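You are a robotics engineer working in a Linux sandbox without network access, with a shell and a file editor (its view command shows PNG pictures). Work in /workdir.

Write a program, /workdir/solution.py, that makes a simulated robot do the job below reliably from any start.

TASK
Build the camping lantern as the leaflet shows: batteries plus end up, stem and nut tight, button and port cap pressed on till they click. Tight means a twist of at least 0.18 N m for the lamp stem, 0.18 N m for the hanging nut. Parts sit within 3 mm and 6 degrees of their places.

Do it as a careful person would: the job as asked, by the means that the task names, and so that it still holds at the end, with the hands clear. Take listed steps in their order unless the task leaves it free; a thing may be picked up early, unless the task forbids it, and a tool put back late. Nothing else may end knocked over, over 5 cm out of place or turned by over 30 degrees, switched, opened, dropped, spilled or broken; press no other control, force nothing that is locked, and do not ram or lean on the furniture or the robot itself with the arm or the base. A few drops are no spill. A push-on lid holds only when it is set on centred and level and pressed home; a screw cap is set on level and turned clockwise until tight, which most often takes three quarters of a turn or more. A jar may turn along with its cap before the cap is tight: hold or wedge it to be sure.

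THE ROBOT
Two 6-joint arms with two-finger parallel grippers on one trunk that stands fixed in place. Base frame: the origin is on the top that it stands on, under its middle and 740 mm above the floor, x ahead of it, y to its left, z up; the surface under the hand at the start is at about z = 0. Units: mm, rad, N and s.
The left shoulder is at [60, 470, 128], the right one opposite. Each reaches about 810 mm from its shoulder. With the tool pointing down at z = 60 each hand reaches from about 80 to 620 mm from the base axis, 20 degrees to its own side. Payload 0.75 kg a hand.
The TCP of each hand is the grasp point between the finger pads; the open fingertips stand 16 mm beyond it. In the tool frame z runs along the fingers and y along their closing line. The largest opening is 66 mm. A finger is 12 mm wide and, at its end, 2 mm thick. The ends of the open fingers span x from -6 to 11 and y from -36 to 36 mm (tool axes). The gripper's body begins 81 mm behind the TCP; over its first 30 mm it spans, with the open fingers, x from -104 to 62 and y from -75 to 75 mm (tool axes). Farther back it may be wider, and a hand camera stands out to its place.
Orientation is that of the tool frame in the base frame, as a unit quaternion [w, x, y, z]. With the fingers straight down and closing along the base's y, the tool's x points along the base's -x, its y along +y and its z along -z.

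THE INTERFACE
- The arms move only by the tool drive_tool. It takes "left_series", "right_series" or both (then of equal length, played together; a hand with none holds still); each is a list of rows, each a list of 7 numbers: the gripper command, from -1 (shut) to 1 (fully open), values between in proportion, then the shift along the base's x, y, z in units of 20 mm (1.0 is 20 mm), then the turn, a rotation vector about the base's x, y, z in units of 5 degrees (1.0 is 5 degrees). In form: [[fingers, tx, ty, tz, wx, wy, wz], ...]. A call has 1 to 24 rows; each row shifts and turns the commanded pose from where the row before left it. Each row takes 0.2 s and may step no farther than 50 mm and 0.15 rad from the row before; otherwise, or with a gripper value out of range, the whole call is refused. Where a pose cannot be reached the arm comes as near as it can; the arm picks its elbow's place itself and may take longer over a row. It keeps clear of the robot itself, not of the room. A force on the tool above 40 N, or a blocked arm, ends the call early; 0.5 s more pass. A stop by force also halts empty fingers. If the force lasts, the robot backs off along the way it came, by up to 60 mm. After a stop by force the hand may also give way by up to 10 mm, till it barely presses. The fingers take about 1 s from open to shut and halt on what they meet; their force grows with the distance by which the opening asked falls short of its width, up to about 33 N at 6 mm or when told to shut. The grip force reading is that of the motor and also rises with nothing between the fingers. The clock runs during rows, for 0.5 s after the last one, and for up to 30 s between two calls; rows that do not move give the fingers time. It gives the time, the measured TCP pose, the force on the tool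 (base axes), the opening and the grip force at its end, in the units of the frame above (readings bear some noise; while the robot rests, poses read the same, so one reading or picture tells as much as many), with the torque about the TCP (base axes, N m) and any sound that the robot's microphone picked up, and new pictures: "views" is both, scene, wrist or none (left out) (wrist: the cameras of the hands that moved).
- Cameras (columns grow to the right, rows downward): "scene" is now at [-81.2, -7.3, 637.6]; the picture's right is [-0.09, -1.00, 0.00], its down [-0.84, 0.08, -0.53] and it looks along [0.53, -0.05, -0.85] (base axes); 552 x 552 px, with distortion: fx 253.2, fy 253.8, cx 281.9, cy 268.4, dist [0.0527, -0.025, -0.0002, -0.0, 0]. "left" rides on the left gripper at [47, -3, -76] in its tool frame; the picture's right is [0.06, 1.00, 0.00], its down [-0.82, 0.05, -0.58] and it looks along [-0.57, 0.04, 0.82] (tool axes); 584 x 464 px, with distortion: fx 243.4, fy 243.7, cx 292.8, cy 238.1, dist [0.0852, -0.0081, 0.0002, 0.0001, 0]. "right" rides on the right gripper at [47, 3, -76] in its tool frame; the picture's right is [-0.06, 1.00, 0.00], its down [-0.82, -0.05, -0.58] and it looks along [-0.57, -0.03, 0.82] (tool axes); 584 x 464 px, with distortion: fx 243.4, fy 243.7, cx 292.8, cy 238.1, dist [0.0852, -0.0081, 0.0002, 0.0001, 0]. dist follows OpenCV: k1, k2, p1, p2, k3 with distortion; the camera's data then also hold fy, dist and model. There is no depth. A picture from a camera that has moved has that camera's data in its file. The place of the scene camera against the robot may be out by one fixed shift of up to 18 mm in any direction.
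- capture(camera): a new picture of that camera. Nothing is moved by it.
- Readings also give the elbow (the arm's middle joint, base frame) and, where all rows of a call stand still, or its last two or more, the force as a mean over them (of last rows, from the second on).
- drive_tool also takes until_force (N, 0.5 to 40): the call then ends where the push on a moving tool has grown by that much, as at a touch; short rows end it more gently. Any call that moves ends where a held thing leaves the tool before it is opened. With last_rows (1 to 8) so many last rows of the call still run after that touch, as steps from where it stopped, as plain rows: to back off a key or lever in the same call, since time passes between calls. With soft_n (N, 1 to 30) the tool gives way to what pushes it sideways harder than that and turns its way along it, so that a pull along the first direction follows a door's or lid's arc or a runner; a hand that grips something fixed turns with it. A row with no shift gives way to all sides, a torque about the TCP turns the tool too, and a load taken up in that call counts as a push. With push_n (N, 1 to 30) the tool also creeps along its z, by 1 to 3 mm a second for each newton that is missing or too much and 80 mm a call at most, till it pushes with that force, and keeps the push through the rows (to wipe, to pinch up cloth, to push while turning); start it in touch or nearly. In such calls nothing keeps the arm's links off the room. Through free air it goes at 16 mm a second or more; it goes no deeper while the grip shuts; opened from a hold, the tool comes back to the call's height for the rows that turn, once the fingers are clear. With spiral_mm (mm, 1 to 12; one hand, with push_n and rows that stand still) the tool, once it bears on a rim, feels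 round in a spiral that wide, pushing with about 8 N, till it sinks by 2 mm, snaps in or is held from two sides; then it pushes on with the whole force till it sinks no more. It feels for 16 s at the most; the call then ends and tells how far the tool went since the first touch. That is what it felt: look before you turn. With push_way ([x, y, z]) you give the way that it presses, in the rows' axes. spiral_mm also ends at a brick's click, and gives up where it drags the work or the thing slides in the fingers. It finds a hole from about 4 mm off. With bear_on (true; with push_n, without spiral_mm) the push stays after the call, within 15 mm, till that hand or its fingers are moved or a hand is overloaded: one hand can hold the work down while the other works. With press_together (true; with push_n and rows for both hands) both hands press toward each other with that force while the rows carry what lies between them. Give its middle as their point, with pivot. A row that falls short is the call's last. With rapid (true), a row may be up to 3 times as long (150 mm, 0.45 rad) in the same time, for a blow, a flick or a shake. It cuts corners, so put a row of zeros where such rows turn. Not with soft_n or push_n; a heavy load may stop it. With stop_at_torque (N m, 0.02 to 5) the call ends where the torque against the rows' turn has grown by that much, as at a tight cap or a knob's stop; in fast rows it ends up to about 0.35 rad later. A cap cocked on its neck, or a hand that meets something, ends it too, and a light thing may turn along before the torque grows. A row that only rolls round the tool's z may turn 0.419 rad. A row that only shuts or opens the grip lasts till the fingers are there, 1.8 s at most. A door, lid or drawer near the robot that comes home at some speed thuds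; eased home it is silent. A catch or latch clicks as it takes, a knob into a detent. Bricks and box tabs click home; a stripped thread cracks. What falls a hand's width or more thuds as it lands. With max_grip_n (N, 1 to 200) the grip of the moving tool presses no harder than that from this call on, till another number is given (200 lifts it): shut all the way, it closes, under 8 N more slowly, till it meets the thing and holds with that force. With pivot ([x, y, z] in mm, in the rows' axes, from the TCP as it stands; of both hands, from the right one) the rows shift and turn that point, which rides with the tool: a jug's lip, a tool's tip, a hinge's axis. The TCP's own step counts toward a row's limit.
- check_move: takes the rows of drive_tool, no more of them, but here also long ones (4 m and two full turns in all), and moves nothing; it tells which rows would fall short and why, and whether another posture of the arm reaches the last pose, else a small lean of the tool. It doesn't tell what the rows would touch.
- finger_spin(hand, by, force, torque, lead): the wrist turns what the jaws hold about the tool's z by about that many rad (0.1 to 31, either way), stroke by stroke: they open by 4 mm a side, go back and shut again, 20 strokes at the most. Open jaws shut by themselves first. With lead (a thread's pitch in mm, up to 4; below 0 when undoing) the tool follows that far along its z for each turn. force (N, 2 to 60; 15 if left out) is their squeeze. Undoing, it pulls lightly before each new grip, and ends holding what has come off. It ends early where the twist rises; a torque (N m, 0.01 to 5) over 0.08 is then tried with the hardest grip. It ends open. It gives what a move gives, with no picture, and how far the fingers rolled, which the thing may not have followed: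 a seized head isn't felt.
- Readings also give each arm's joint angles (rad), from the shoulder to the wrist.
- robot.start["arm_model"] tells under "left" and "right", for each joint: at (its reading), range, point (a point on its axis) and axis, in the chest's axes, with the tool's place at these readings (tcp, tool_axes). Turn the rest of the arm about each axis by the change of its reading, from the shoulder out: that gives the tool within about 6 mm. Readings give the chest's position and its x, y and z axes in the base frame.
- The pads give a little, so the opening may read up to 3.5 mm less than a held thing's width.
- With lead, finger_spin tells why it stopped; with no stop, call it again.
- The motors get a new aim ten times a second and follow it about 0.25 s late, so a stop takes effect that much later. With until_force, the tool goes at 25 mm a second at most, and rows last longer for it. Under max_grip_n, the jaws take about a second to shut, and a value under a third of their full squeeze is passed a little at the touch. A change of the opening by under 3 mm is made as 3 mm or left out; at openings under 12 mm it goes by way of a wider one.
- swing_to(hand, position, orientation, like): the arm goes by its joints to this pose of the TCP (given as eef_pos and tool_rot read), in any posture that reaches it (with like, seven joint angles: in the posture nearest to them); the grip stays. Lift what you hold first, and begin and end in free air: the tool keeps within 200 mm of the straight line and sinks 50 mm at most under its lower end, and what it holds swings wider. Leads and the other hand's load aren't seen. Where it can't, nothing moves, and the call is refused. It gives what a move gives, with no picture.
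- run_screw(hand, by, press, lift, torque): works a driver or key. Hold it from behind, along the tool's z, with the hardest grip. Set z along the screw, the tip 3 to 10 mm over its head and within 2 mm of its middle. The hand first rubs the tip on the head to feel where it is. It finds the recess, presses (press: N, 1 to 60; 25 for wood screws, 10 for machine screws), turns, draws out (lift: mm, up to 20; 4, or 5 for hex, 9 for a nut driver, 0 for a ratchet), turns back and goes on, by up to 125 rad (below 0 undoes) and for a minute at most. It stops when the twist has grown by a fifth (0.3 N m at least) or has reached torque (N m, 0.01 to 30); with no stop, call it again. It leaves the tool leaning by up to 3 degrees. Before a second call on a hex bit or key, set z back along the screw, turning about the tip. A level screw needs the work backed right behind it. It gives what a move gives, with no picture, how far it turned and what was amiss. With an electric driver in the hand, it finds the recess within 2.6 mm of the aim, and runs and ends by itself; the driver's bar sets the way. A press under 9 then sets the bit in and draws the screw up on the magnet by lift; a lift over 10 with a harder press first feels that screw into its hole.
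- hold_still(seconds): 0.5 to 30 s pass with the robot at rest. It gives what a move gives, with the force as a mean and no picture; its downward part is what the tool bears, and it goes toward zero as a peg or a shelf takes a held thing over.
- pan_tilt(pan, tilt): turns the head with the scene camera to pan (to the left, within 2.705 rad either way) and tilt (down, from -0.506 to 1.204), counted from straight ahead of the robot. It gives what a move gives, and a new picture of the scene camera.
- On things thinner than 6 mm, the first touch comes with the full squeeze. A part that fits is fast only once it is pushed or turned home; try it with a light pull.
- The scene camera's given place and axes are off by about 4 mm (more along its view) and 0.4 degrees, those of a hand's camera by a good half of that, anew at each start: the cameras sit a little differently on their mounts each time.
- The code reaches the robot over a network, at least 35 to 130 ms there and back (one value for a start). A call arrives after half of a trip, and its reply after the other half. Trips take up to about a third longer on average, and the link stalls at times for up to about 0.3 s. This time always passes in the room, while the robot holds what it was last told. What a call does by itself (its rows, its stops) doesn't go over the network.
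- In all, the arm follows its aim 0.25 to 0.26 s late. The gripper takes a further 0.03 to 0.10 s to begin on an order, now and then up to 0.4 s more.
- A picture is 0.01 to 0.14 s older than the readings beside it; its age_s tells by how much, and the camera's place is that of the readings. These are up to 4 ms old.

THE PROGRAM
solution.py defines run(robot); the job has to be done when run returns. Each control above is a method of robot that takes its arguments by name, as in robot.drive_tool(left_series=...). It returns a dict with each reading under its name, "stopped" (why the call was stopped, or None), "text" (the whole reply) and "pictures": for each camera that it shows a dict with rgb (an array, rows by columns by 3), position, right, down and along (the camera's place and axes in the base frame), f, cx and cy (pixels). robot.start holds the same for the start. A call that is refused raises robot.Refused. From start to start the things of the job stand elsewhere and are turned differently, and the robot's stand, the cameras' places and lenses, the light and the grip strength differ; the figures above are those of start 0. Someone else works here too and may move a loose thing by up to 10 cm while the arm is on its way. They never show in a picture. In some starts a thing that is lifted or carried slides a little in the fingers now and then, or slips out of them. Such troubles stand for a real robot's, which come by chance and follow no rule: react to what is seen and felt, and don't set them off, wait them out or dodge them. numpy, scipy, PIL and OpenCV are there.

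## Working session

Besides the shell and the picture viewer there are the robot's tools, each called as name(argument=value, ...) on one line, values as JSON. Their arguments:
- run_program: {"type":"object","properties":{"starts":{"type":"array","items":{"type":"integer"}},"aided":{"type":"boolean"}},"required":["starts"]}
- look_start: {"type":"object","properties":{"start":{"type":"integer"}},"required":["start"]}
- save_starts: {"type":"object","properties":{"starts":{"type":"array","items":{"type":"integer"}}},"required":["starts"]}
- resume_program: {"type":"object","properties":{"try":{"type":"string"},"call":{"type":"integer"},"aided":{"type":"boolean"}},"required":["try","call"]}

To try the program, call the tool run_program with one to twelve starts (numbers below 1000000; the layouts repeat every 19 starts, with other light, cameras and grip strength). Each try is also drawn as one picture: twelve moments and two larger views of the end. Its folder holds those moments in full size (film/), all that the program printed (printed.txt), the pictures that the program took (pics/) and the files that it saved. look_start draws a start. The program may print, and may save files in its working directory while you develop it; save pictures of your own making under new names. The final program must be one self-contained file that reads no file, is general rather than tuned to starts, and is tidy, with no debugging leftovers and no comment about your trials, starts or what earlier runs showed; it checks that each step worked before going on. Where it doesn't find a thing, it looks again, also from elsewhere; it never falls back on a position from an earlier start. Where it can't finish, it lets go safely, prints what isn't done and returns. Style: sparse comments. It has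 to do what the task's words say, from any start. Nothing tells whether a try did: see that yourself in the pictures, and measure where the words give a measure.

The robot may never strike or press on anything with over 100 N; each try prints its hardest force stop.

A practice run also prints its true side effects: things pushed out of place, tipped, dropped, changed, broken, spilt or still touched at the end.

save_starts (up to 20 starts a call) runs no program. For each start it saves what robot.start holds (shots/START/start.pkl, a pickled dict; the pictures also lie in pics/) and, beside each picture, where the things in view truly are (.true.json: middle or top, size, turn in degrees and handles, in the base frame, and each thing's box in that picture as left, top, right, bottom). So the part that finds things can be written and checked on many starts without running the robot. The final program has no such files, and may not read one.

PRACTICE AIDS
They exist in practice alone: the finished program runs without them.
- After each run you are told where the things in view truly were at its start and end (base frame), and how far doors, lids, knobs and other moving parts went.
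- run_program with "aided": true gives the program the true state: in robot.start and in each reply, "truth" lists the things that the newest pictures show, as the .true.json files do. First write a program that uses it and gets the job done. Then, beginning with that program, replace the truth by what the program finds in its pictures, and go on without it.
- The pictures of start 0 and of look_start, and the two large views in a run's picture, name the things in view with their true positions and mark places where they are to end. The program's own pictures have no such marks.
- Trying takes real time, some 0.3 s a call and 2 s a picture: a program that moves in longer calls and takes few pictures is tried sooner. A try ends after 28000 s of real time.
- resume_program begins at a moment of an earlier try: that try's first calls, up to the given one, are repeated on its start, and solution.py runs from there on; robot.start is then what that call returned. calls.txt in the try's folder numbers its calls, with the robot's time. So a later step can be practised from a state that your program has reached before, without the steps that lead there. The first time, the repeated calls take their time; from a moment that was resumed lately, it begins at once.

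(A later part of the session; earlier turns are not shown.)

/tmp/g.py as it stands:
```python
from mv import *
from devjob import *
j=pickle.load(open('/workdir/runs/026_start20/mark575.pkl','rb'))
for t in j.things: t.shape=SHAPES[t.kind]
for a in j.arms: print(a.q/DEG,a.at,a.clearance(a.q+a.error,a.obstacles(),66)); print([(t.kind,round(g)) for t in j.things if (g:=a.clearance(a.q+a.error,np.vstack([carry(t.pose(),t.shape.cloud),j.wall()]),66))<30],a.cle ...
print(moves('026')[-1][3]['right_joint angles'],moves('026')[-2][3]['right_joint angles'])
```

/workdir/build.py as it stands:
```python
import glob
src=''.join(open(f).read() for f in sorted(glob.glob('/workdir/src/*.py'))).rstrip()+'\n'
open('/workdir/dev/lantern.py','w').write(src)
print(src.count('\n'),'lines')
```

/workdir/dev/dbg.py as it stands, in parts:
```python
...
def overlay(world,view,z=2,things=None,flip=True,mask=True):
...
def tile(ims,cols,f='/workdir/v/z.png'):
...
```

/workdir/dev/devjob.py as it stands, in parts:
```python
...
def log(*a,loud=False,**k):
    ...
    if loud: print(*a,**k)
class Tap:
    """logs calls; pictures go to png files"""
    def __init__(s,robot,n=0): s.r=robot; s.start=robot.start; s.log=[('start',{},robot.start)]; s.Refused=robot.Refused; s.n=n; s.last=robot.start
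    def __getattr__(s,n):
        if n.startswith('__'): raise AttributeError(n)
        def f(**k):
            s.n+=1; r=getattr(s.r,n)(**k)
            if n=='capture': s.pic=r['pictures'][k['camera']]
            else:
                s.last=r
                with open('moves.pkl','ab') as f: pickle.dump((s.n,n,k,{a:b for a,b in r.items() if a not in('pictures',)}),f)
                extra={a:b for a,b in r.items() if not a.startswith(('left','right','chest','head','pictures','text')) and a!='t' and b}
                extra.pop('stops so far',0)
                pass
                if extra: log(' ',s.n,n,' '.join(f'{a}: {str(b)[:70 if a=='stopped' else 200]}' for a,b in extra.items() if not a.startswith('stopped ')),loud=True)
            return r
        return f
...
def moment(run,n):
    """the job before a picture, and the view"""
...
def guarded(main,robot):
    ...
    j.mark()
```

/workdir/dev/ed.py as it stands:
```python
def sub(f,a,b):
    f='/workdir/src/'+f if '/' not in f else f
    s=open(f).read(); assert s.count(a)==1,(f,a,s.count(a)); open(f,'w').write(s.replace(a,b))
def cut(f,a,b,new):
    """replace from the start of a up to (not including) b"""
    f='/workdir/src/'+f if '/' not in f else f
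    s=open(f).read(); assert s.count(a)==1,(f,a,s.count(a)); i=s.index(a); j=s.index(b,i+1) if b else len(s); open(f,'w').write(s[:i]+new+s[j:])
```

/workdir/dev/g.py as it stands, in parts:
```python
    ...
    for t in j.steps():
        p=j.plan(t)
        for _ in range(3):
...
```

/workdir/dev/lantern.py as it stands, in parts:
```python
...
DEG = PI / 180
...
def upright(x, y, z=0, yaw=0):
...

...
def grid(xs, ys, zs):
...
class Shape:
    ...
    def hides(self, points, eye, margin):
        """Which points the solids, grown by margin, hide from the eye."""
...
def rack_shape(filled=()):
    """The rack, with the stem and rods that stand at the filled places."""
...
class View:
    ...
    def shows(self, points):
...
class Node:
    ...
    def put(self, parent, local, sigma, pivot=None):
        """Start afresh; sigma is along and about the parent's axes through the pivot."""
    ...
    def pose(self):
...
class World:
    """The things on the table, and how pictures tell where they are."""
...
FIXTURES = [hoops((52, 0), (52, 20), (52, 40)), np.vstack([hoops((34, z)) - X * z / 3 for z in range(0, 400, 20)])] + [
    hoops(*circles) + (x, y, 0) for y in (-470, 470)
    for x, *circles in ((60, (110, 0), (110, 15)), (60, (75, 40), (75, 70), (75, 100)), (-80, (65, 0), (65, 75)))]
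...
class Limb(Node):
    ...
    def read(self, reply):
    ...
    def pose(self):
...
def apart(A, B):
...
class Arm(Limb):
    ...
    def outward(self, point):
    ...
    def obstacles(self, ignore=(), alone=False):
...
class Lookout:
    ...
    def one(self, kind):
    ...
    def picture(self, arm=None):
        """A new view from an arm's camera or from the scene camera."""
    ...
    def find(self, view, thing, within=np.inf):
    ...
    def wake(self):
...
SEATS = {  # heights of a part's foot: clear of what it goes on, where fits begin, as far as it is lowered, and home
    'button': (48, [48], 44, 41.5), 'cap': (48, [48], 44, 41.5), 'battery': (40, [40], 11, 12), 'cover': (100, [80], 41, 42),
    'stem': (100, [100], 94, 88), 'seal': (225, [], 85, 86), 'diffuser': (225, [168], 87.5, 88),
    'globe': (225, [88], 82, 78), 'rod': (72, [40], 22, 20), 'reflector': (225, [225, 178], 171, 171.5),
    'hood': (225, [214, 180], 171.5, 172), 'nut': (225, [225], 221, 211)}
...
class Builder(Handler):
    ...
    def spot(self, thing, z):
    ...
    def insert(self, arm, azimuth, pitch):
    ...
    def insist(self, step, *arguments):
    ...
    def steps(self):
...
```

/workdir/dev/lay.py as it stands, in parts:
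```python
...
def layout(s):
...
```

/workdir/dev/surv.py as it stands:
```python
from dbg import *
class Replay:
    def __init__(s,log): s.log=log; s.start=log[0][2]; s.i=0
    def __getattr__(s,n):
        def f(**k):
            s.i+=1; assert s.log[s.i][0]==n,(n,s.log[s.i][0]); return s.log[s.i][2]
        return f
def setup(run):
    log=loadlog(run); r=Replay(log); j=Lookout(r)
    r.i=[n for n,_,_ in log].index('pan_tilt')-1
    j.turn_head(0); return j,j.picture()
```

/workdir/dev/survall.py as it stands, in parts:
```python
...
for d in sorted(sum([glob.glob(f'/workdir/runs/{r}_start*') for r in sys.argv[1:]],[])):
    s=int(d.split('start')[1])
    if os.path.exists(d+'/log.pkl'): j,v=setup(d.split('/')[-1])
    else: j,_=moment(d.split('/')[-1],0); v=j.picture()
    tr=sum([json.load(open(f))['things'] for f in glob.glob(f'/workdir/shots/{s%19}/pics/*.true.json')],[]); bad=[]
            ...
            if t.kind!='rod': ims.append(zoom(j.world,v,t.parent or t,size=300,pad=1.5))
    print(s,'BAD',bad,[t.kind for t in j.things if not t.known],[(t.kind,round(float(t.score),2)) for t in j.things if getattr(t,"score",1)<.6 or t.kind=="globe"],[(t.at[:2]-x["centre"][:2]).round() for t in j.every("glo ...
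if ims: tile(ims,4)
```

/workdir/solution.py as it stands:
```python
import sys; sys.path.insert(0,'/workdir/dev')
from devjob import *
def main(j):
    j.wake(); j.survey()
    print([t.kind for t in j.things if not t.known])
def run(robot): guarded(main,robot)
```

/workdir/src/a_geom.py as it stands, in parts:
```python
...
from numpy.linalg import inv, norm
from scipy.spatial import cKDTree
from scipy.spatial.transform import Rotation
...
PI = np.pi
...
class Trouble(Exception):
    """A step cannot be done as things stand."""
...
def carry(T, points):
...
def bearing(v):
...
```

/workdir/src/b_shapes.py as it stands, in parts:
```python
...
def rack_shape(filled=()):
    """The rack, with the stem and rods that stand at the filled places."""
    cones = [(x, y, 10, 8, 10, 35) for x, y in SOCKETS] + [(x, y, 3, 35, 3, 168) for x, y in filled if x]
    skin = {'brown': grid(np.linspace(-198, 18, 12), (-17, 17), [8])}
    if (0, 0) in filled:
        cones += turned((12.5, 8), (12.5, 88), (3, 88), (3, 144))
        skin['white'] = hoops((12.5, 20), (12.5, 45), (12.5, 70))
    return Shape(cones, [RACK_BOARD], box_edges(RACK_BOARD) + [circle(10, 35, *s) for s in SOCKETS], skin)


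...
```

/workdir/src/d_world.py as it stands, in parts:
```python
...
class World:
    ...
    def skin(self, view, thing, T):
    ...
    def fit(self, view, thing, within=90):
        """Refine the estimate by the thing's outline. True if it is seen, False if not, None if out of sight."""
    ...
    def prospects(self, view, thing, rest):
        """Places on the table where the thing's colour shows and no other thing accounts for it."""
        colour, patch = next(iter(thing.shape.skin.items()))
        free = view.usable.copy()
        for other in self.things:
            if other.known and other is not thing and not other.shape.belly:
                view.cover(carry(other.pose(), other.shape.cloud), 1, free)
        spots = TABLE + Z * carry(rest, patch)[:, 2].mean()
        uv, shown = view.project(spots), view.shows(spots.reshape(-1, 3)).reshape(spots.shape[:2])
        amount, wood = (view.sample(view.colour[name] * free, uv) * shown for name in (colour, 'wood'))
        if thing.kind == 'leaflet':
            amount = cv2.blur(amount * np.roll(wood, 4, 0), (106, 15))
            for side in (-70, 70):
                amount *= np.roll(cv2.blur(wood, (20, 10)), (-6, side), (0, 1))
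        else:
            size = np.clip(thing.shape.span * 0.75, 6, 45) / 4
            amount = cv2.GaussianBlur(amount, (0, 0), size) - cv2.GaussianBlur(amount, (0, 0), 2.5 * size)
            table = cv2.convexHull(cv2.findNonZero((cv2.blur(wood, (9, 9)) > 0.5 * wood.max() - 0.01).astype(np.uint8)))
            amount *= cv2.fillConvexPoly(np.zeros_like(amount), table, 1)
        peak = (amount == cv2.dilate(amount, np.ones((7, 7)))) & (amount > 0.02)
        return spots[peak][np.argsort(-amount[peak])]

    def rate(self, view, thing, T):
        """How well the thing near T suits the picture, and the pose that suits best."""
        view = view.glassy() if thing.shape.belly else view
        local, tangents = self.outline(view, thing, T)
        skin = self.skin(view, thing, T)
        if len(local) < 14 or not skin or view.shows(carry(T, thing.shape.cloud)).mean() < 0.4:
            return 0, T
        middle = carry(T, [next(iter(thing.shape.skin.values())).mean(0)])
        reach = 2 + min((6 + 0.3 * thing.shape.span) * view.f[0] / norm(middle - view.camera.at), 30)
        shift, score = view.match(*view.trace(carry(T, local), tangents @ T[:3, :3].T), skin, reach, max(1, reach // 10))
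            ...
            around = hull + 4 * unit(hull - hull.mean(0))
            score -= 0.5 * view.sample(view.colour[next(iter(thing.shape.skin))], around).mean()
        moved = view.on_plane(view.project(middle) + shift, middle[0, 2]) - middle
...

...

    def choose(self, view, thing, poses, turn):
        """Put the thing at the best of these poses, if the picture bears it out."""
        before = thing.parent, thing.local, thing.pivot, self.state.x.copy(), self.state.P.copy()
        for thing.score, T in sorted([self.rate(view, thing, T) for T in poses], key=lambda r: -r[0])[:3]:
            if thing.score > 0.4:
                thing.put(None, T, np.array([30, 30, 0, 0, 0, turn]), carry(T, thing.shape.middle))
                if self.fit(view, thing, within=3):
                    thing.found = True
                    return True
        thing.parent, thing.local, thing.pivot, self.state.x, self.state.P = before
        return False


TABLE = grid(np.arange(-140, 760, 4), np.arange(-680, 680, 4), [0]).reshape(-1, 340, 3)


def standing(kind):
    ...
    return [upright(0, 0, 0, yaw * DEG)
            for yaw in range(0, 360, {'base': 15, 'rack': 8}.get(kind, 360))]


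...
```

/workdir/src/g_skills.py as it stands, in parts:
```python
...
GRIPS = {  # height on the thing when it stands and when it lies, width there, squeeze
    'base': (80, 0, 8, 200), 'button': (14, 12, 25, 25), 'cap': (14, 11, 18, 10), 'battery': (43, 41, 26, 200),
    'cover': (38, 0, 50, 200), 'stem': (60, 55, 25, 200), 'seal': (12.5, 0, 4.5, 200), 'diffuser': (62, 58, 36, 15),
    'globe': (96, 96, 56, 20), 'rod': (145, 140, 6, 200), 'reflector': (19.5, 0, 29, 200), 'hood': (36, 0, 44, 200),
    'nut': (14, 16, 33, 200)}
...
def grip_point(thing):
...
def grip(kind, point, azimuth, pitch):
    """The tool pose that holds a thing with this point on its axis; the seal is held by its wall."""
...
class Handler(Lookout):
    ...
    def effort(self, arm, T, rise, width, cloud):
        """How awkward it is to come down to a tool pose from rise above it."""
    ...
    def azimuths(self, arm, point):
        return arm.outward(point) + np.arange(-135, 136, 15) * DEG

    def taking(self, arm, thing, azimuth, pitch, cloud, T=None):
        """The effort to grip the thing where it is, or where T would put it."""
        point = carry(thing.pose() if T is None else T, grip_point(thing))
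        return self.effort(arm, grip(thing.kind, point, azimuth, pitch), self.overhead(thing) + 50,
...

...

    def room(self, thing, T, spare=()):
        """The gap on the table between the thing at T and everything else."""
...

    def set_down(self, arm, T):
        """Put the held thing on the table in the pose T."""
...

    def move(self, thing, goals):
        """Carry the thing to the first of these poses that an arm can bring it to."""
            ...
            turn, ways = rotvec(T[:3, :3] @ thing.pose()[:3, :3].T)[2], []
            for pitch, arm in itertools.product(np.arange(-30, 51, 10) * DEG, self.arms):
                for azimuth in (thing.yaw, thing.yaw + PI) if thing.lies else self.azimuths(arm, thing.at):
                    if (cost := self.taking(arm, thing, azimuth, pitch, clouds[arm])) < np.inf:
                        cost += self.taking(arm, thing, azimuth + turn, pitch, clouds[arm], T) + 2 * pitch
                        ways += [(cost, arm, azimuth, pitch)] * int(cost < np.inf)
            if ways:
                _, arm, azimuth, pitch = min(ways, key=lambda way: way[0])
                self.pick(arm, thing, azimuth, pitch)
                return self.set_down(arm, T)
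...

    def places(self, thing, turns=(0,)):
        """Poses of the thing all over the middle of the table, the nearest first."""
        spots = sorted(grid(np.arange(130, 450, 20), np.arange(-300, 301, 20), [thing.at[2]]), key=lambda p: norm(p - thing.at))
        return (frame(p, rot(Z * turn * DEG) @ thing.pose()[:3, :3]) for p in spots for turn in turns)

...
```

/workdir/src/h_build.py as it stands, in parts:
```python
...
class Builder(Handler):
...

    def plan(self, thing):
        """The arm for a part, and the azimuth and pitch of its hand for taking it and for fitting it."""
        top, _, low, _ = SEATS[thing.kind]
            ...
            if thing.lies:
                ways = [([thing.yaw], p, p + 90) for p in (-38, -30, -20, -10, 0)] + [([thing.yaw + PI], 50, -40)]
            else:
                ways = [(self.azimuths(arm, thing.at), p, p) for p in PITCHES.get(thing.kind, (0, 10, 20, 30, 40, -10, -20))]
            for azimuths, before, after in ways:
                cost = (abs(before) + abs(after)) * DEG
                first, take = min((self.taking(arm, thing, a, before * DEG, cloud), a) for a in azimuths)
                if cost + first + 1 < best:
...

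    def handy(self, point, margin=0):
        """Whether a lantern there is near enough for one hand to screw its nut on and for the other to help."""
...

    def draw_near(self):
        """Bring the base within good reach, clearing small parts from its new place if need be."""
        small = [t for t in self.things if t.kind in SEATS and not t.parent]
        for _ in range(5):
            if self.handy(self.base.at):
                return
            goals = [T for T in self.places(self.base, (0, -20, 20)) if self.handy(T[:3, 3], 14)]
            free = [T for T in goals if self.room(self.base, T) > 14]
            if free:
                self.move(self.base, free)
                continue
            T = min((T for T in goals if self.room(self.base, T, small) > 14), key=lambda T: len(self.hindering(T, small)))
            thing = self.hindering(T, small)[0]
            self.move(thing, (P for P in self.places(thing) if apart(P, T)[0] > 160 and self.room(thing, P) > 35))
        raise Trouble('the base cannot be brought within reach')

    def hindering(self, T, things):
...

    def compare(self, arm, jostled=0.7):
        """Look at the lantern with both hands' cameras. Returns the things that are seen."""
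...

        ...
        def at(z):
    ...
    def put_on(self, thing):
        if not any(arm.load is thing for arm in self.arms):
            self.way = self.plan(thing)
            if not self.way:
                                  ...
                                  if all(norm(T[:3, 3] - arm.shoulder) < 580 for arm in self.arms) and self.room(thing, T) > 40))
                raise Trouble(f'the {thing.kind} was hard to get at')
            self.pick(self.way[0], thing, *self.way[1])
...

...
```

```bash
cd /workdir/dev; python - <<'E'
from ed import *
sub('g_skills.py',"T) + 2 * pitch","T) + 2 * abs(pitch)")
E
cd ..; python build.py; cd dev; python - <<'E'
from lay import *
j=layout(7); j.base.put(None,upright(250,40,0,j.base.yaw),np.zeros(6)); print(j.base.yaw/DEG)
for t in list(j.steps())[:6]:
    if t.kind=='battery':
        top, _, low, _ = SEATS[t.kind]; seat=j.spot(t, low) + grip_point(t); print(t.at,t.place)
        for arm in j.arms:
            cloud=arm.obstacles([t],alone=True)
            for p in (-10,0,10,20,30,40):
                print(arm.name,p,''.join('#' if j.taking(arm,t,a,p*DEG,cloud)<99 else '.' for a in j.azimuths(arm,t.at)),''.join('#' if j.effort(arm, grip(t.kind, seat, a, p * DEG), top - low + 20,GRIPS[t.kind][2] + 12, cloud)<99 else '.' for a in j.azimuths(arm,seat)))
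    t.put(j.base,upright(*t.place,SEATS[t.kind][3]),np.zeros(6))
j=layout(18); t=j.one('nut'); print(t.at,t.yaw/DEG,j.one('leaflet').at,[(a.outward(t.at)/DEG,norm((t.at-a.shoulder)[:2])) for a in j.arms])
E
```

```text
1554 lines
79.90287608507334
[237.77 229.53   0.  ] [29.  0.]
left -10 ###############.... .....####.......###
left 0 ###############.... .....####........##
left 10 #################.. .....#####.......##
left 20 ################### ....######.......##
left 30 ###....############ ...########......##
left 40 ##.....#..######### ...######.#......##
right -10 ................... ...................
right 0 ................... #..................
right 10 ................... ........#####......
right 20 ................... ........####.......
right 30 ................... ........####.......
right 40 ................... ........####.......
[416.45 218.74   0.  ] [ 0. 29.]
left -10 ##############..... ..#...........#....
left 0 #################.. ..#...........#....
left 10 #################.. ..#...........#....
left 20 .#......##.######## ..#...........#....
left 30 ...........######## ...#..........#....
left 40 ...........######## ...................
right -10 ................... .....#..........##.
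right 0 ................... .....#...........#.
right 10 ................... ....##...........#.
right 20 ................... ....#..............
right 30 ................... ....##.............
right 40 ................... ...................
[375.9   51.76   0.  ] [-29.   0.]
left -10 ####......#######.. ..........#........
left 0 #####.....#######.. ...................
left 10 #####......######.. .........#.........
left 20 .####.......####... ...................
left 30 ..###.......####... ...................
left 40 ..###.........#.... ...................
right -10 ................... .#.................
right 0 ................... #...........#......
right 10 ................... #..................
right 20 ......###.......... ...................
right 30 .....###........... ............##.....
right 40 ......##........... ............##.....
[224.49  23.5    0.  ] [ -0. -29.]
left -10 ................... ............##.....
left 0 ................... .............#.....
left 10 ................... ...................
left 20 ................... .#.................
left 30 ................... ##.................
left 40 ................... .#.................
right -10 ................... ....#...........#..
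right 0 ................... ....#...........#..
right 10 ................... ....#...........#..
right 20 ................... ................#..
right 30 ................... ...............#...
right 40 ................... ...............#...
[ 655.68 -149.23   16.4 ] -82.64998784564537 [528.65 105.31  -0.  ] [(-46.110663324183676, 859.2303056799718), (28.302308300004896, 676.5529519985946)]
```

```bash
cd /workdir/dev; python - <<'E'
from lay import *
ims=[]
for s in (18,10):
    j,_=moment(f'035_start{s}',0); v=j.picture(); j=layout(s); v.camera=j.scene
    ims.append(overlay(j.world,v,2,flip=False,mask=False)[150:800])
tile(ims,1)
E
```

```text
(no output)
```

View /workdir/v/z.png

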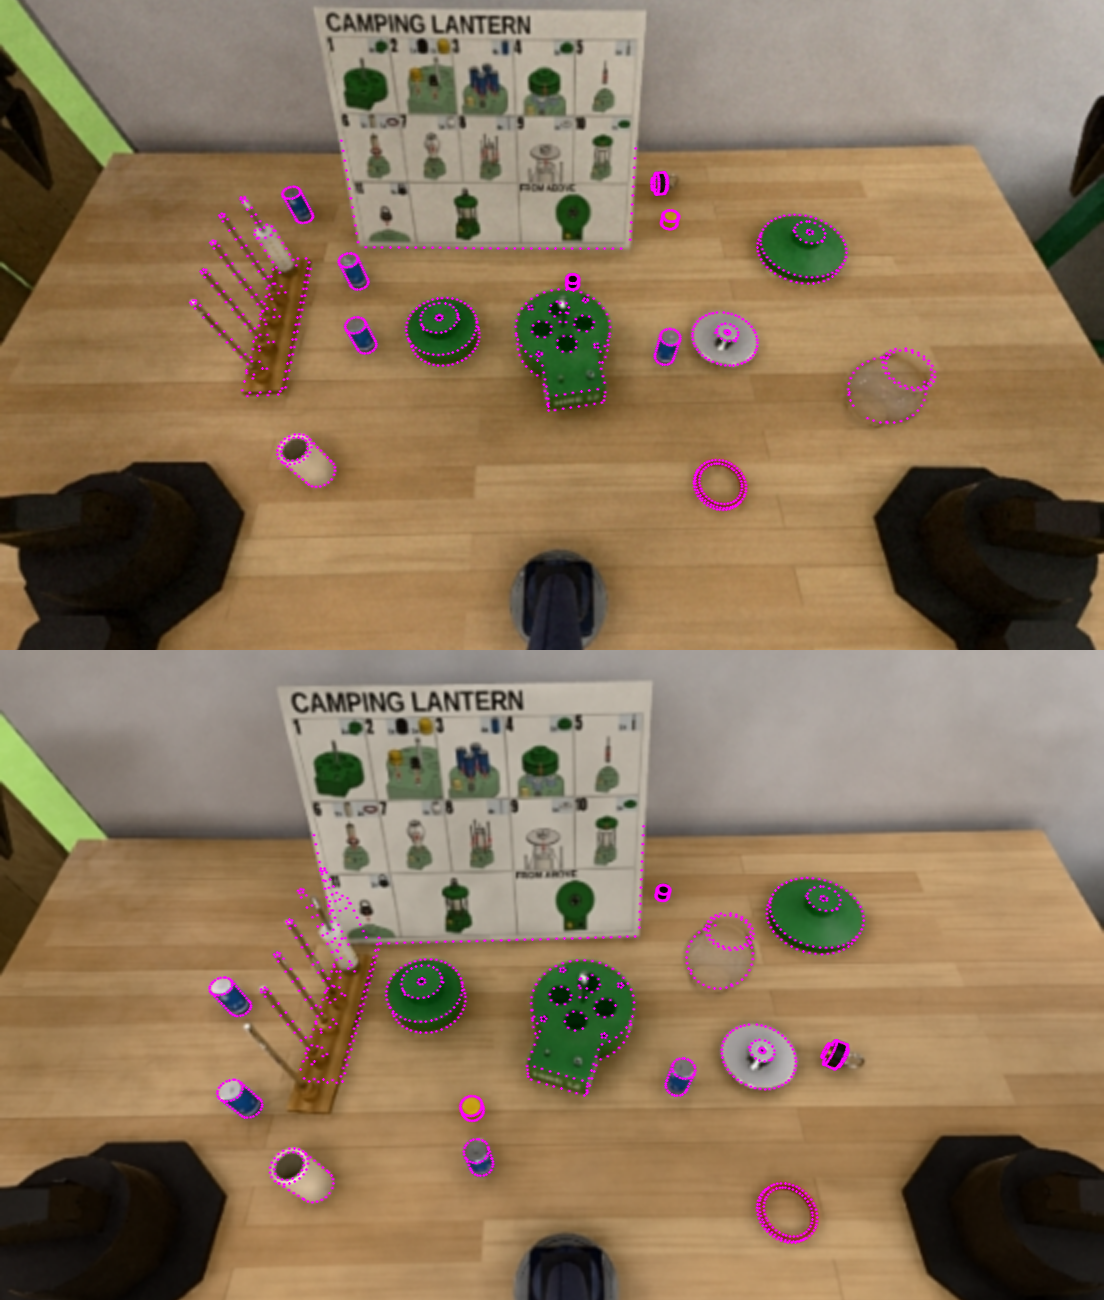

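```bash
cd /workdir/dev; python - <<'E'
from ed import *
sub('a_geom.py',"from scipy.spatial import cKDTree","from scipy.spatial import ConvexHull")
cut('g_skills.py',"    def room(self","    def set_down",'''    def hindering(self, thing, T, margin):
        """What lies within margin of the thing at T; None stands for the robot itself."""
        sides = ConvexHull(carry(T, thing.shape.cloud)[:, :2]).equations
        clouds = {t: carry(t.pose(), t.shape.cloud) for t in self.things if t.known and thing not in (t, t.parent)}
        return [t for t, cloud in {None: np.vstack(FIXTURES), **clouds}.items()
                if ((cloud[:, :2] @ sides[:, :2].T + sides[:, 2]).max(1) < margin).any()]

''')
sub('g_skills.py',"""        return arm.outward(point) + np.arange(-135, 136, 15) * DEG""","""        return self.base.yaw + (round((arm.outward(point) - self.base.yaw) / (15 * DEG)) + np.arange(-9, 10)) * 15 * DEG""")
cut('g_skills.py',"            for pitch, arm in itertools.product(np.arange(-30","            if ways:","""            for pitch, arm in itertools.product(np.arange(-30, 51, 10) * DEG, self.arms):
                askew = np.radians([0, -20, 20, 180, 160, 200])
                for azimuth in thing.yaw + askew if thing.lies else self.azimuths(arm, thing.at):
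                    if (cost := self.taking(arm, thing, azimuth, pitch, clouds[arm])) < np.inf:
                        cost += self.taking(arm, thing, azimuth + turn, pitch, clouds[arm], T) + 2 * abs(pitch)
                        cost += 10 * thing.lies * abs(np.sin(azimuth - thing.yaw))
                        ways += [(cost, arm, azimuth, pitch)] * int(cost < np.inf)
""")
cut('h_build.py',"    def draw_near","    def compare",'''    def draw_near(self):
        """Bring the base within good reach, clearing small parts from its new place if need be."""
        for _ in range(5):
            if self.handy(self.base.at):
                return
            goals = [(self.hindering(self.base, T, 20), T) for T in self.places(self.base, (0, -25, 25))
                     if self.handy(T[:3, 3], 15)]
            in_way, T = min(goals, key=lambda goal: sum(1 if t and t.kind in SEATS else 99 for t in goal[0]))
            if not in_way:
                self.move(self.base, [T for in_way, T in goals if not in_way])
            elif thing := in_way[0]:
                self.move(thing, (P for P in self.places(thing) if apart(P, T)[0] > 160 and not self.hindering(thing, P, 35)))
        raise Trouble('the base cannot be brought within reach')

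''')
sub('h_build.py',"""    def plan(self, thing):
        \"\"\"The arm for a part, and the azimuth and pitch of its hand for taking it and for fitting it.\"\"\"""","""    def plan(self, thing, T):
        \"\"\"The arm for a part at T, and the azimuth and pitch of its hand for taking it and for fitting it.\"\"\"""")
sub('h_build.py',"""                ways = [([thing.yaw], p, p + 90) for p in (-38, -30, -20, -10, 0)] + [([thing.yaw + PI], 50, -40)]""","""                yaw = bearing(T[:3, 2])
                ways = [([yaw], p, p + 90) for p in (-38, -30, -20, -10, 0)] + [([yaw + PI], 50, -40)]""")
sub('h_build.py',"ways = [(self.azimuths(arm, thing.at), p, p)","ways = [(self.azimuths(arm, T[:3, 3]), p, p)")
sub('h_build.py',"before * DEG, cloud), a)","before * DEG, cloud, T), a)")
cut('h_build.py',"            self.way = self.plan(thing)","                raise Trouble(f'the {thing.kind} was hard","""            self.way = self.plan(thing, thing.pose())
            if not self.way:
                free = (T for T in self.places(thing, (0, -45, 45, -90, 90, -135, 135, 180) if thing.lies else (0,), 60)
                        if not self.hindering(thing, T, 45))
                self.move(thing, (T for T in free if self.plan(thing, T)))
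""")
sub('g_skills.py',"def taking(self, arm, thing, azimuth, pitch, cloud, T=None):","def taking(self, arm, thing, azimuth, pitch, cloud, T):")
sub('g_skills.py','''"""The effort to grip the thing where it is, or where T would put it."""
        point = carry(thing.pose() if T is None else T, grip_point(thing))''','''"""The effort to grip the thing at T."""
        point = carry(T, grip_point(thing))''')
sub('g_skills.py',"pitch, clouds[arm])) < np.inf","pitch, clouds[arm], thing.pose())) < np.inf")
cut('g_skills.py',"    def places(","        return (frame",'''    def places(self, thing, turns=(0,), step=20):
        """Poses of the thing all over the middle of the table, the nearest first."""
        spots = sorted(grid(range(130, 460, step), range(-360, 361, step), [thing.at[2]]), key=lambda p: norm(p - thing.at))
''')
import re
s=open('g.py').read().replace('j.plan(t)','j.plan(t,t.pose())'); open('g.py','w').write(s)
E
cd ..; python build.py; cd dev; (python g.py 0 1 2 3 4 5 6 7 8 9 > /tmp/g1 &  python g.py 10 11 13 14 15 16 17 18 > /tmp/g2; wait); cat /tmp/g1 /tmp/g2 | sed 's/cov:.*hoo:/../'
```

```text
1552 lines
0 basR0>[250 -40] (1s) but:r0 cap:r0 bat:r0 bat:r10 bat:l0 bat:l-10 ..r0 nut:r-30 12
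1 (0s) but:l10 cap:r0 bat:l-10 bat:r0 bat:l0 bat:l-10 ..r10 nut:r-30 11
2 basR0>[250 -40] (1s) but:l0 cap:r-10 bat:l10 bat:l0 bat:l0 bat:l-10 ..r0 nutR0>[ 250 -240] nut:r-30 11
3 batL0>[270 200] basR0>[250  40] (1s) but:r0 cap:r0 bat:r0 bat:r10 bat:l0 bat:l-20 ..r20 nut:r-30 11
4 (0s) but:r0 cap:r0 bat:l0 bat:l0 bat:r0 bat:l-20 ..r10 nut:r-30 9
5 butR0>[ 230 -120] basL10>[250  40] (1s) but:r0 cap:r0 bat:l0 bat:l0 bat:r10 bat:l0 ..r20 nut:r-30 10
6 basR0>[250 -40] (0s) but:l0 cap:r0 bat:l0 bat:l0 bat:l10 bat:l-10 ..r0 nut:r0 9
7 batL0>[170 200] basR0>[250  40] (1s) but:r0 cap:r0 bat:l0 bat:l0 bat:l0 bat:l-10 ..r20 nut:r-30 10
8 (0s) but:r0 cap:r-20 bat:l0 bat:l20 bat:l-10 bat:r40 ..r0 nut:r0 8
9 basL0>[250  40] (0s) but:r0 cap:r0 bat:l0 bat:l0 bat:l0 bat:l-10 ..r20 nutL20>[430   0] nut:l-30 11
10 basR0>[250 -40] (1s) but:l0 cap:r-20 bat:l0 bat:l0 bat:r0 bat:l-20 ..r0 nut:r-10 12
11 basL0>[250  40] (1s) but:l0 cap:r0 bat:l0 bat:l0 bat:l0 bat:l-10 ..r20 nut:r-30 13
13 seaR0>[ 270 -200] basR10>[250 -40] (1s) but:r0 cap:r0 bat:l0 bat:l0 bat:l0 bat:l10 ..r0 nut:r-30 10
14 basR0>[250 -40] (1s) but:r0 cap:r10 bat:r0 bat:r0 bat:l0 bat:l-10 ..r0 nut:r-30 10
15 basL0>[210 -40] (0s) but:r0 cap:r0 bat:l0 bat:l0 bat:l0 bat:l20 ..r0 nut:r-30 10
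16 basL0>[250  40] (0s) but:l10 cap:r0 bat:l0 bat:l-10 bat:l0 bat:l-20 ..r20 nut:r-10 9
17 covL0>[310 360] basR0>[250  40] (1s) but:r0 cap:r0 bat:l0 bat:l0 bat:l10 bat:l-10 ..r20 nut:r-30 11
18 basR10>[250 -40] (0s) but:r10 cap:r10 bat:r0 bat:l0 bat:l0 bat:l-10 ..r0 nutR50>[ 430 -120] nut:r-30 9
```

```bash
cd /workdir/dev; python - <<'E'
from lay import *
j,_=moment('035_start10',0); v=j.picture()
r0=World.rate
def rate(s,view,t,T):
    r=r0(s,view,t,T)
    if t.kind=='rack' and r[0]>.4: print(round(float(r[0]),2),T[:2,3].round(),r[1][:2,3].round(),round(bearing(T[:3,0])/DEG))
    return r
World.rate=rate
for t in j.things[:5]: j.find(v,t)
print(j.rack.at,j.rack.yaw/DEG,j.rack.support,j.rack.colour)
ims=[np.clip(v.rgb[...,::-1],0,255).astype(np.uint8)]+[cv2.cvtColor((v.colour[c]*255).astype(np.uint8),cv2.COLOR_GRAY2BGR) for c in ('brown','wood','white')]
tile([cv2.resize(i[160:330,100:230],None,fx=2.5,fy=2.5) for i in ims],4)
E
```

```text
0.55 [390. 284.] [420. 283.] 0
0.4 [389. 297.] [404. 293.] 8
0.48 [387. 309.] [447. 293.] 16
0.42 [350. 209.] [404. 221.] -56
0.41 [369. 226.] [428. 185.] -40
0.43 [376. 236.] [426. 207.] -32
0.43 [382. 247.] [419. 226.] -24
0.44 [ 617. -131.] [ 680. -109.] 8
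0.4 [463. -81.] [495. -69.] 136
0.42 [455. -91.] [473. -69.] 144
0.41 [ 449. -102.] [458. -76.] 152
0.46 [ 443. -113.] [449. -86.] 160
0.46 [ 440. -125.] [503. -86.] 168
0.43 [ 438. -138.] [454. -86.] 176
0.4 [ 556. -230.] [ 629. -192.] -72
0.41 [ 578. -219.] [ 650. -229.] -56
0.42 [ 588. -211.] [ 657. -178.] -48
0.42 [ 597. -202.] [ 654. -165.] -40
0.41 [ 604. -192.] [ 661. -146.] -32
[417.66 278.38   0.  ] -3.310368047703075 0.63566667 0.8010207042098045
```

View /workdir/v/z.png

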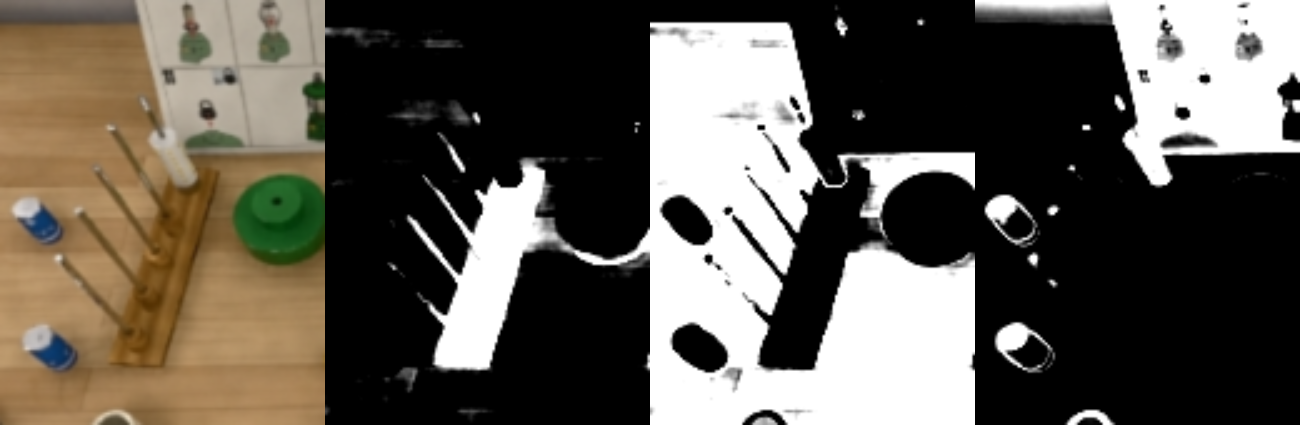

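```bash
cd /workdir/dev; python - <<'E'
from ed import *
sub('b_shapes.py',"skin = {'brown': grid(np.linspace(-198, 18, 12), (-17, 17), [8])}","skin = {'brown': grid(np.linspace(-198, 18, 12), (-17, 17), [8]), 'wood': grid((-228, -216, 40), (-15, 0, 15), [0])}")
sub('d_world.py',"'rack': 8}","'rack': 5}")
sub('/workdir/dev/survall.py',"    s=int(d.split('start')[1])\n","    s=int(d.split('start')[1])\n    if not os.path.exists(d+'/log.pkl') and not glob.glob(d+'/st/*'): continue\n")
sub('/workdir/dev/survall.py',"<.6 or t.kind==\"globe\"","<.6 or t.kind in('rack','globe')")
sub('/workdir/dev/survall.py',">22:",">30:")
E
cd ..; python build.py; cd dev; time (python survall.py 007 > /tmp/g1 & python survall.py 035 > /tmp/g2; wait); cat /tmp/g1 /tmp/g2
```

```text
1552 lines
0 BAD [] [] [('rack', 0.68), ('nut', 0.59), ('globe', 0.62)] [array([9., 5.])]
1 BAD [] [] [('rack', 0.6), ('globe', 0.57)] [array([  8., -13.])]
2 BAD [] [] [('rack', 0.59), ('nut', 0.52), ('globe', 0.59)] [array([-12.,  -6.])]
3 BAD [] [] [('rack', 0.68), ('diffuser', 0.58), ('globe', 0.57)] [array([5., 8.])]
4 BAD [] [] [('rack', 0.59), ('globe', 0.58)] [array([9., 7.])]
5 BAD [] [] [('rack', 0.65), ('globe', 0.62)] [array([ -6., -11.])]
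6 BAD [] [] [('rack', 0.6), ('globe', 0.64)] [array([-4.,  2.])]
7 BAD [] [] [('rack', 0.66), ('globe', 0.56)] [array([ 2., -9.])]
8 BAD [] [] [('rack', 0.65), ('diffuser', 0.55), ('globe', 0.49)] [array([ 4., -2.])]
9 BAD [] [] [('rack', 0.6), ('globe', 0.59)] [array([-2., -2.])]
10 BAD [] [] [('rack', 0.51), ('globe', 0.61)] [array([-18.,  -2.])]
11 BAD [] [] [('rack', 0.62), ('globe', 0.57)] [array([  1., -10.])]
13 BAD [] [] [('rack', 0.58), ('globe', 0.59)] [array([  2., -10.])]
14 BAD [] [] [('rack', 0.57), ('nut', 0.58), ('globe', 0.65)] [array([-13.,  -1.])]
15 BAD [] [] [('rack', 0.62), ('globe', 0.58)] [array([ 2., 11.])]
16 BAD [] [] [('rack', 0.55), ('globe', 0.52)] [array([  7., -11.])]
17 BAD [] [] [('rack', 0.59), ('globe', 0.6)] [array([14., -7.])]
18 BAD [] [] [('rack', 0.58), ('globe', 0.55)] [array([ 6., -1.])]
real	0m53.687s
user	1m38.702s
sys	0m0.240s
```

```bash
cd /workdir/dev; cat > /tmp/r.py <<'E'
import sys; sys.path.insert(0,'/workdir/dev')
from lay import *
j,_=moment('035_start10',0); v=j.picture()
r0=World.rate
def rate(s,view,t,T):
    r=r0(s,view,t,T)
    if t.kind=='rack' and r[0]>.42: print(round(float(r[0]),2),T[:2,3].round(),r[1][:2,3].round(),round(bearing(T[:3,0])/DEG))
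    return r
World.rate=rate
for t in j.things[:5]: j.find(v,t)
print(j.rack.at,j.rack.yaw/DEG,j.rack.support,j.rack.colour)
j.rack.found=False
j.rack.shape=rack_shape([(0,0)]+SOCKETS)
for x in (370,380,420):
  for yaw in (-5,-3,0): j.world.rate(v,j.rack,upright(x,283,0,yaw*DEG))
E
python /tmp/r.py
```

```text
0.51 [390. 284.] [384. 285.] 0
0.46 [387. 307.] [393. 291.] 15
0.47 [385. 315.] [432. 298.] 20
0.44 [378. 329.] [410. 301.] 30
0.43 [352. 210.] [404. 220.] -55
0.46 [390. 276.] [381. 283.] -5
0.42 [ 618. -144.] [628. -96.] 0
0.48 [ 618. -136.] [562. -92.] 5
0.45 [ 617. -128.] [ 624. -101.] 10
0.43 [464. -80.] [447. -60.] 135
0.43 [459. -86.] [455. -64.] 140
0.44 [454. -92.] [442. -51.] 145
0.43 [450. -99.] [442. -62.] 150
0.44 [ 446. -106.] [437. -70.] 155
0.45 [ 443. -113.] [449. -86.] 160
0.43 [ 441. -121.] [459. -70.] 165
0.46 [ 439. -128.] [467. -84.] 170
0.44 [ 438. -136.] [446. -87.] 175
0.44 [ 618. -152.] [ 641. -115.] -5
[382.03 284.01   0.  ] -1.8415058788761307 0.55875725 0.8770797106352719
0.53 [370. 283.] [383. 282.] -5
0.63 [370. 283.] [380. 284.] -3
0.53 [370. 283.] [385. 287.] 0
0.53 [380. 283.] [383. 282.] -5
0.6 [380. 283.] [380. 284.] -3
0.52 [380. 283.] [384. 285.] 0
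0.52 [420. 283.] [374. 280.] -5
0.47 [420. 283.] [387. 284.] -3
0.45 [420. 283.] [388. 286.] 0
```

```bash
cd /workdir/dev; python - <<'E'
from ed import *
cut('d_world.py',"    def choose(","\n\nTABLE","""    def choose(self, view, thing, poses, turn):
        \"\"\"Put the thing at the best of these poses, if the picture bears it out.\"\"\"
        state, best = self.state, 0.4
        chosen = *_, x, P = thing.parent, thing.local, thing.pivot, state.x, state.P
        for score, T in sorted([self.rate(view, thing, T) for T in poses], key=lambda r: -r[0])[:6 if turn else 3]:
            if score > max(best - 0.2 * bool(turn), 0.37):
                state.x, state.P = x.copy(), P.copy()
                thing.put(None, T, np.array([30, 30, 0, 0, 0, turn]), carry(T, thing.shape.middle))
                if self.fit(view, thing, within=3) and (score := max(score, self.rate(view, thing, thing.pose(), 0)[0])) > best:
                    best, chosen = score, (None, thing.local, thing.pivot, state.x, state.P)
        thing.parent, thing.local, thing.pivot, state.x, state.P = chosen
        thing.found |= best > 0.4
        thing.score = best
        return best > 0.4
""")
sub('d_world.py',"def rate(self, view, thing, T):","def rate(self, view, thing, T, within=30):")
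sub('d_world.py',"norm(middle - view.camera.at), 30)","norm(middle - view.camera.at), within)")
sub('/workdir/dev/devjob.py',"class Tap:","lantern.print=log\nclass Tap:")
sub('/workdir/dev/devjob.py',"if not a.startswith('stopped ')),loud=True)","if not a.startswith('stopped ')),loud=any(w in r['text'] for w in ('thud','crack','out of reach')))")
E
cd ..; python build.py; cd dev; time (python survall.py 007 > /tmp/g1 & python survall.py 035 > /tmp/g2; wait); cat /tmp/g1 /tmp/g2; cat > sol_full.py <<'E'
import sys; sys.path.insert(0,'/workdir/dev')
from devjob import *
def main(j):
    j.wake()
    for a in j.arms: j.insist(j.calibrate,a)
    for t in j.steps(): j.insist(j.install,t)
def run(robot): guarded(main,robot)
E
cp sol_full.py ../solution.py
```

```text
1555 lines
0 BAD [] [] [('rack', 0.69), ('nut', 0.59), ('globe', 0.62)] [array([9., 5.])]
1 BAD [] [] [('rack', 0.66), ('globe', 0.57)] [array([  8., -12.])]
2 BAD [] [] [('rack', 0.58), ('nut', 0.52), ('globe', 0.59)] [array([-12.,  -5.])]
3 BAD [] [] [('rack', 0.68), ('globe', 0.57)] [array([5., 8.])]
4 BAD [] [] [('rack', 0.66), ('globe', 0.59)] [array([9., 7.])]
5 BAD [] [] [('rack', 0.66), ('globe', 0.62)] [array([ -5., -12.])]
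6 BAD [] [] [('rack', 0.68), ('globe', 0.64)] [array([-4.,  1.])]
7 BAD [] [] [('rack', 0.67), ('globe', 0.57)] [array([ 2., -9.])]
8 BAD [] [] [('rack', 0.67), ('diffuser', 0.56), ('globe', 0.5)] [array([ 4., -1.])]
9 BAD [] [] [('rack', 0.68), ('globe', 0.6)] [array([-2., -2.])]
10 BAD [('stem', 375), ('rod', 417), ('rod', 440), ('rod', 465), ('rod', 493)] [] [('rack', 0.74), ('globe', 0.61)] [array([-18.,  -3.])]
11 BAD [] [] [('rack', 0.66), ('globe', 0.57)] [array([  1., -10.])]
13 BAD [] [] [('rack', 0.64), ('globe', 0.59)] [array([  2., -10.])]
14 BAD [] [] [('rack', 0.61), ('nut', 0.59), ('globe', 0.65)] [array([-13.,  -1.])]
15 BAD [] [] [('rack', 0.65), ('globe', 0.58)] [array([ 2., 11.])]
16 BAD [] [] [('rack', 0.55), ('globe', 0.52)] [array([  7., -11.])]
17 BAD [] [] [('rack', 0.65), ('globe', 0.61)] [array([14., -7.])]
18 BAD [] [] [('rack', 0.6), ('globe', 0.55)] [array([ 7., -2.])]
real	0m57.548s
user	1m46.489s
sys	0m0.244s
```

```bash
cd /workdir/dev; python - <<'E'
from ed import *
cut('d_world.py',"        if len(local) < 14 or not skin or view.shows","        reach = 2 + min(","""        colour, patch = next(iter(thing.shape.skin.items()))
        facing = (~thing.shape.hides(patch, carry(inv(T), view.camera.at), -0.3)).sum()
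        if len(local) < 14 or len(skin.get(colour, ())) <= 0.45 * facing or view.shows(carry(T, thing.shape.cloud)).mean() < 0.4:
            return 0, T
        middle = carry(T, [patch.mean(0)])
""")
sub('d_world.py',"view.colour[next(iter(thing.shape.skin))], around","view.colour[colour], around")
E
cd ..; python build.py; cd dev; python /tmp/r.py | head -20; time (python survall.py 007 > /tmp/g1 & python survall.py 035 > /tmp/g2; wait); cat /tmp/g1 /tmp/g2 | cut -c1-70
```

```text
1557 lines
0 BAD [] [] [('rack', 0.69), ('nut', 0.59), ('globe', 0.62)] [array([9
1 BAD [] [] [('rack', 0.66), ('globe', 0.57)] [array([  8., -12.])]
2 BAD [] [] [('rack', 0.58), ('nut', 0.52), ('globe', 0.59)] [array([-
3 BAD [] [] [('rack', 0.68), ('globe', 0.57)] [array([5., 8.])]
4 BAD [] [] [('rack', 0.66), ('globe', 0.59)] [array([9., 7.])]
5 BAD [] [] [('rack', 0.66), ('globe', 0.62)] [array([ -5., -12.])]
6 BAD [] [] [('rack', 0.68), ('globe', 0.64)] [array([-4.,  1.])]
7 BAD [] [] [('rack', 0.67), ('globe', 0.57)] [array([ 2., -9.])]
8 BAD [] [] [('rack', 0.67), ('diffuser', 0.56), ('globe', 0.5)] [arra
9 BAD [] [] [('rack', 0.68), ('globe', 0.6)] [array([-2., -2.])]
10 BAD [] [] [('rack', 0.61), ('globe', 0.61)] [array([-18.,  -2.])]
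11 BAD [] [] [('rack', 0.66), ('globe', 0.57)] [array([  1., -10.])]
13 BAD [] [] [('rack', 0.64), ('globe', 0.59)] [array([  2., -10.])]
14 BAD [] [] [('rack', 0.61), ('nut', 0.59), ('globe', 0.65)] [array([
15 BAD [] [] [('rack', 0.65), ('globe', 0.58)] [array([ 2., 11.])]
16 BAD [] [] [('rack', 0.55), ('globe', 0.52)] [array([  7., -11.])]
17 BAD [] [] [('rack', 0.65), ('globe', 0.61)] [array([14., -7.])]
18 BAD [] [] [('rack', 0.6), ('globe', 0.55)] [array([ 7., -2.])]Traceback (most recent call last):
  File "/tmp/r.py", line 10, in <module>
    for t in j.things[:5]: j.find(v,t)
                           ~~~~~~^^^^^
  File "/workdir/dev/lantern.py", line 1114, in find
    return bool(thing.shape.skin) and any(self.world.search(view, thing, w, near, within) for w in ways)
                                      ~~~^^^^^^^^^^^^^^^^^^^^^^^^^^^^^^^^^^^^^^^^^^^^^^^^^^^^^^^^^^^^^^^
  File "/workdir/dev/lantern.py", line 1114, in <genexpr>
    return bool(thing.shape.skin) and any(self.world.search(view, thing, w, near, within) for w in ways)
                                          ~~~~~~~~~~~~~~~~~^^^^^^^^^^^^^^^^^^^^^^^^^^^^^^
  File "/workdir/dev/lantern.py", line 684, in search
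    return self.choose(view, thing, [shifted(rest, (spot - carry(rest, patch)) * (1, 1, 0))
           ~~~~~~~~~~~^^^^^^^^^^^^^^^^^^^^^^^^^^^^^^^^^^^^^^^^^^^^^^^^^^^^^^^^^^^^^^^^^^^^^
                                     for spot in spots[:5 if len(rests) > 1 else 12] for rest in rests],
                                     ^^^^^^^^^^^^^^^^^^^^^^^^^^^^^^^^^^^^^^^^^^^^^^^^^^^^^^^^^^^^^^^^^^^
                       0.2 * (len(rests) > 1))
                       ^^^^^^^^^^^^^^^^^^^^^^^
  File "/workdir/dev/lantern.py", line 696, in choose
    if self.fit(view, thing, within=3) and (score := max(score, self.rate(view, thing, thing.pose(), 0)[0])) > best:
                                                                ~~~~~~~~~^^^^^^^^^^^^^^^^^^^^^^^^^^^^^^
TypeError: rate() takes 4 positional arguments but 5 were given

real	0m59.143s
user	1m47.516s
sys	0m0.276s
```

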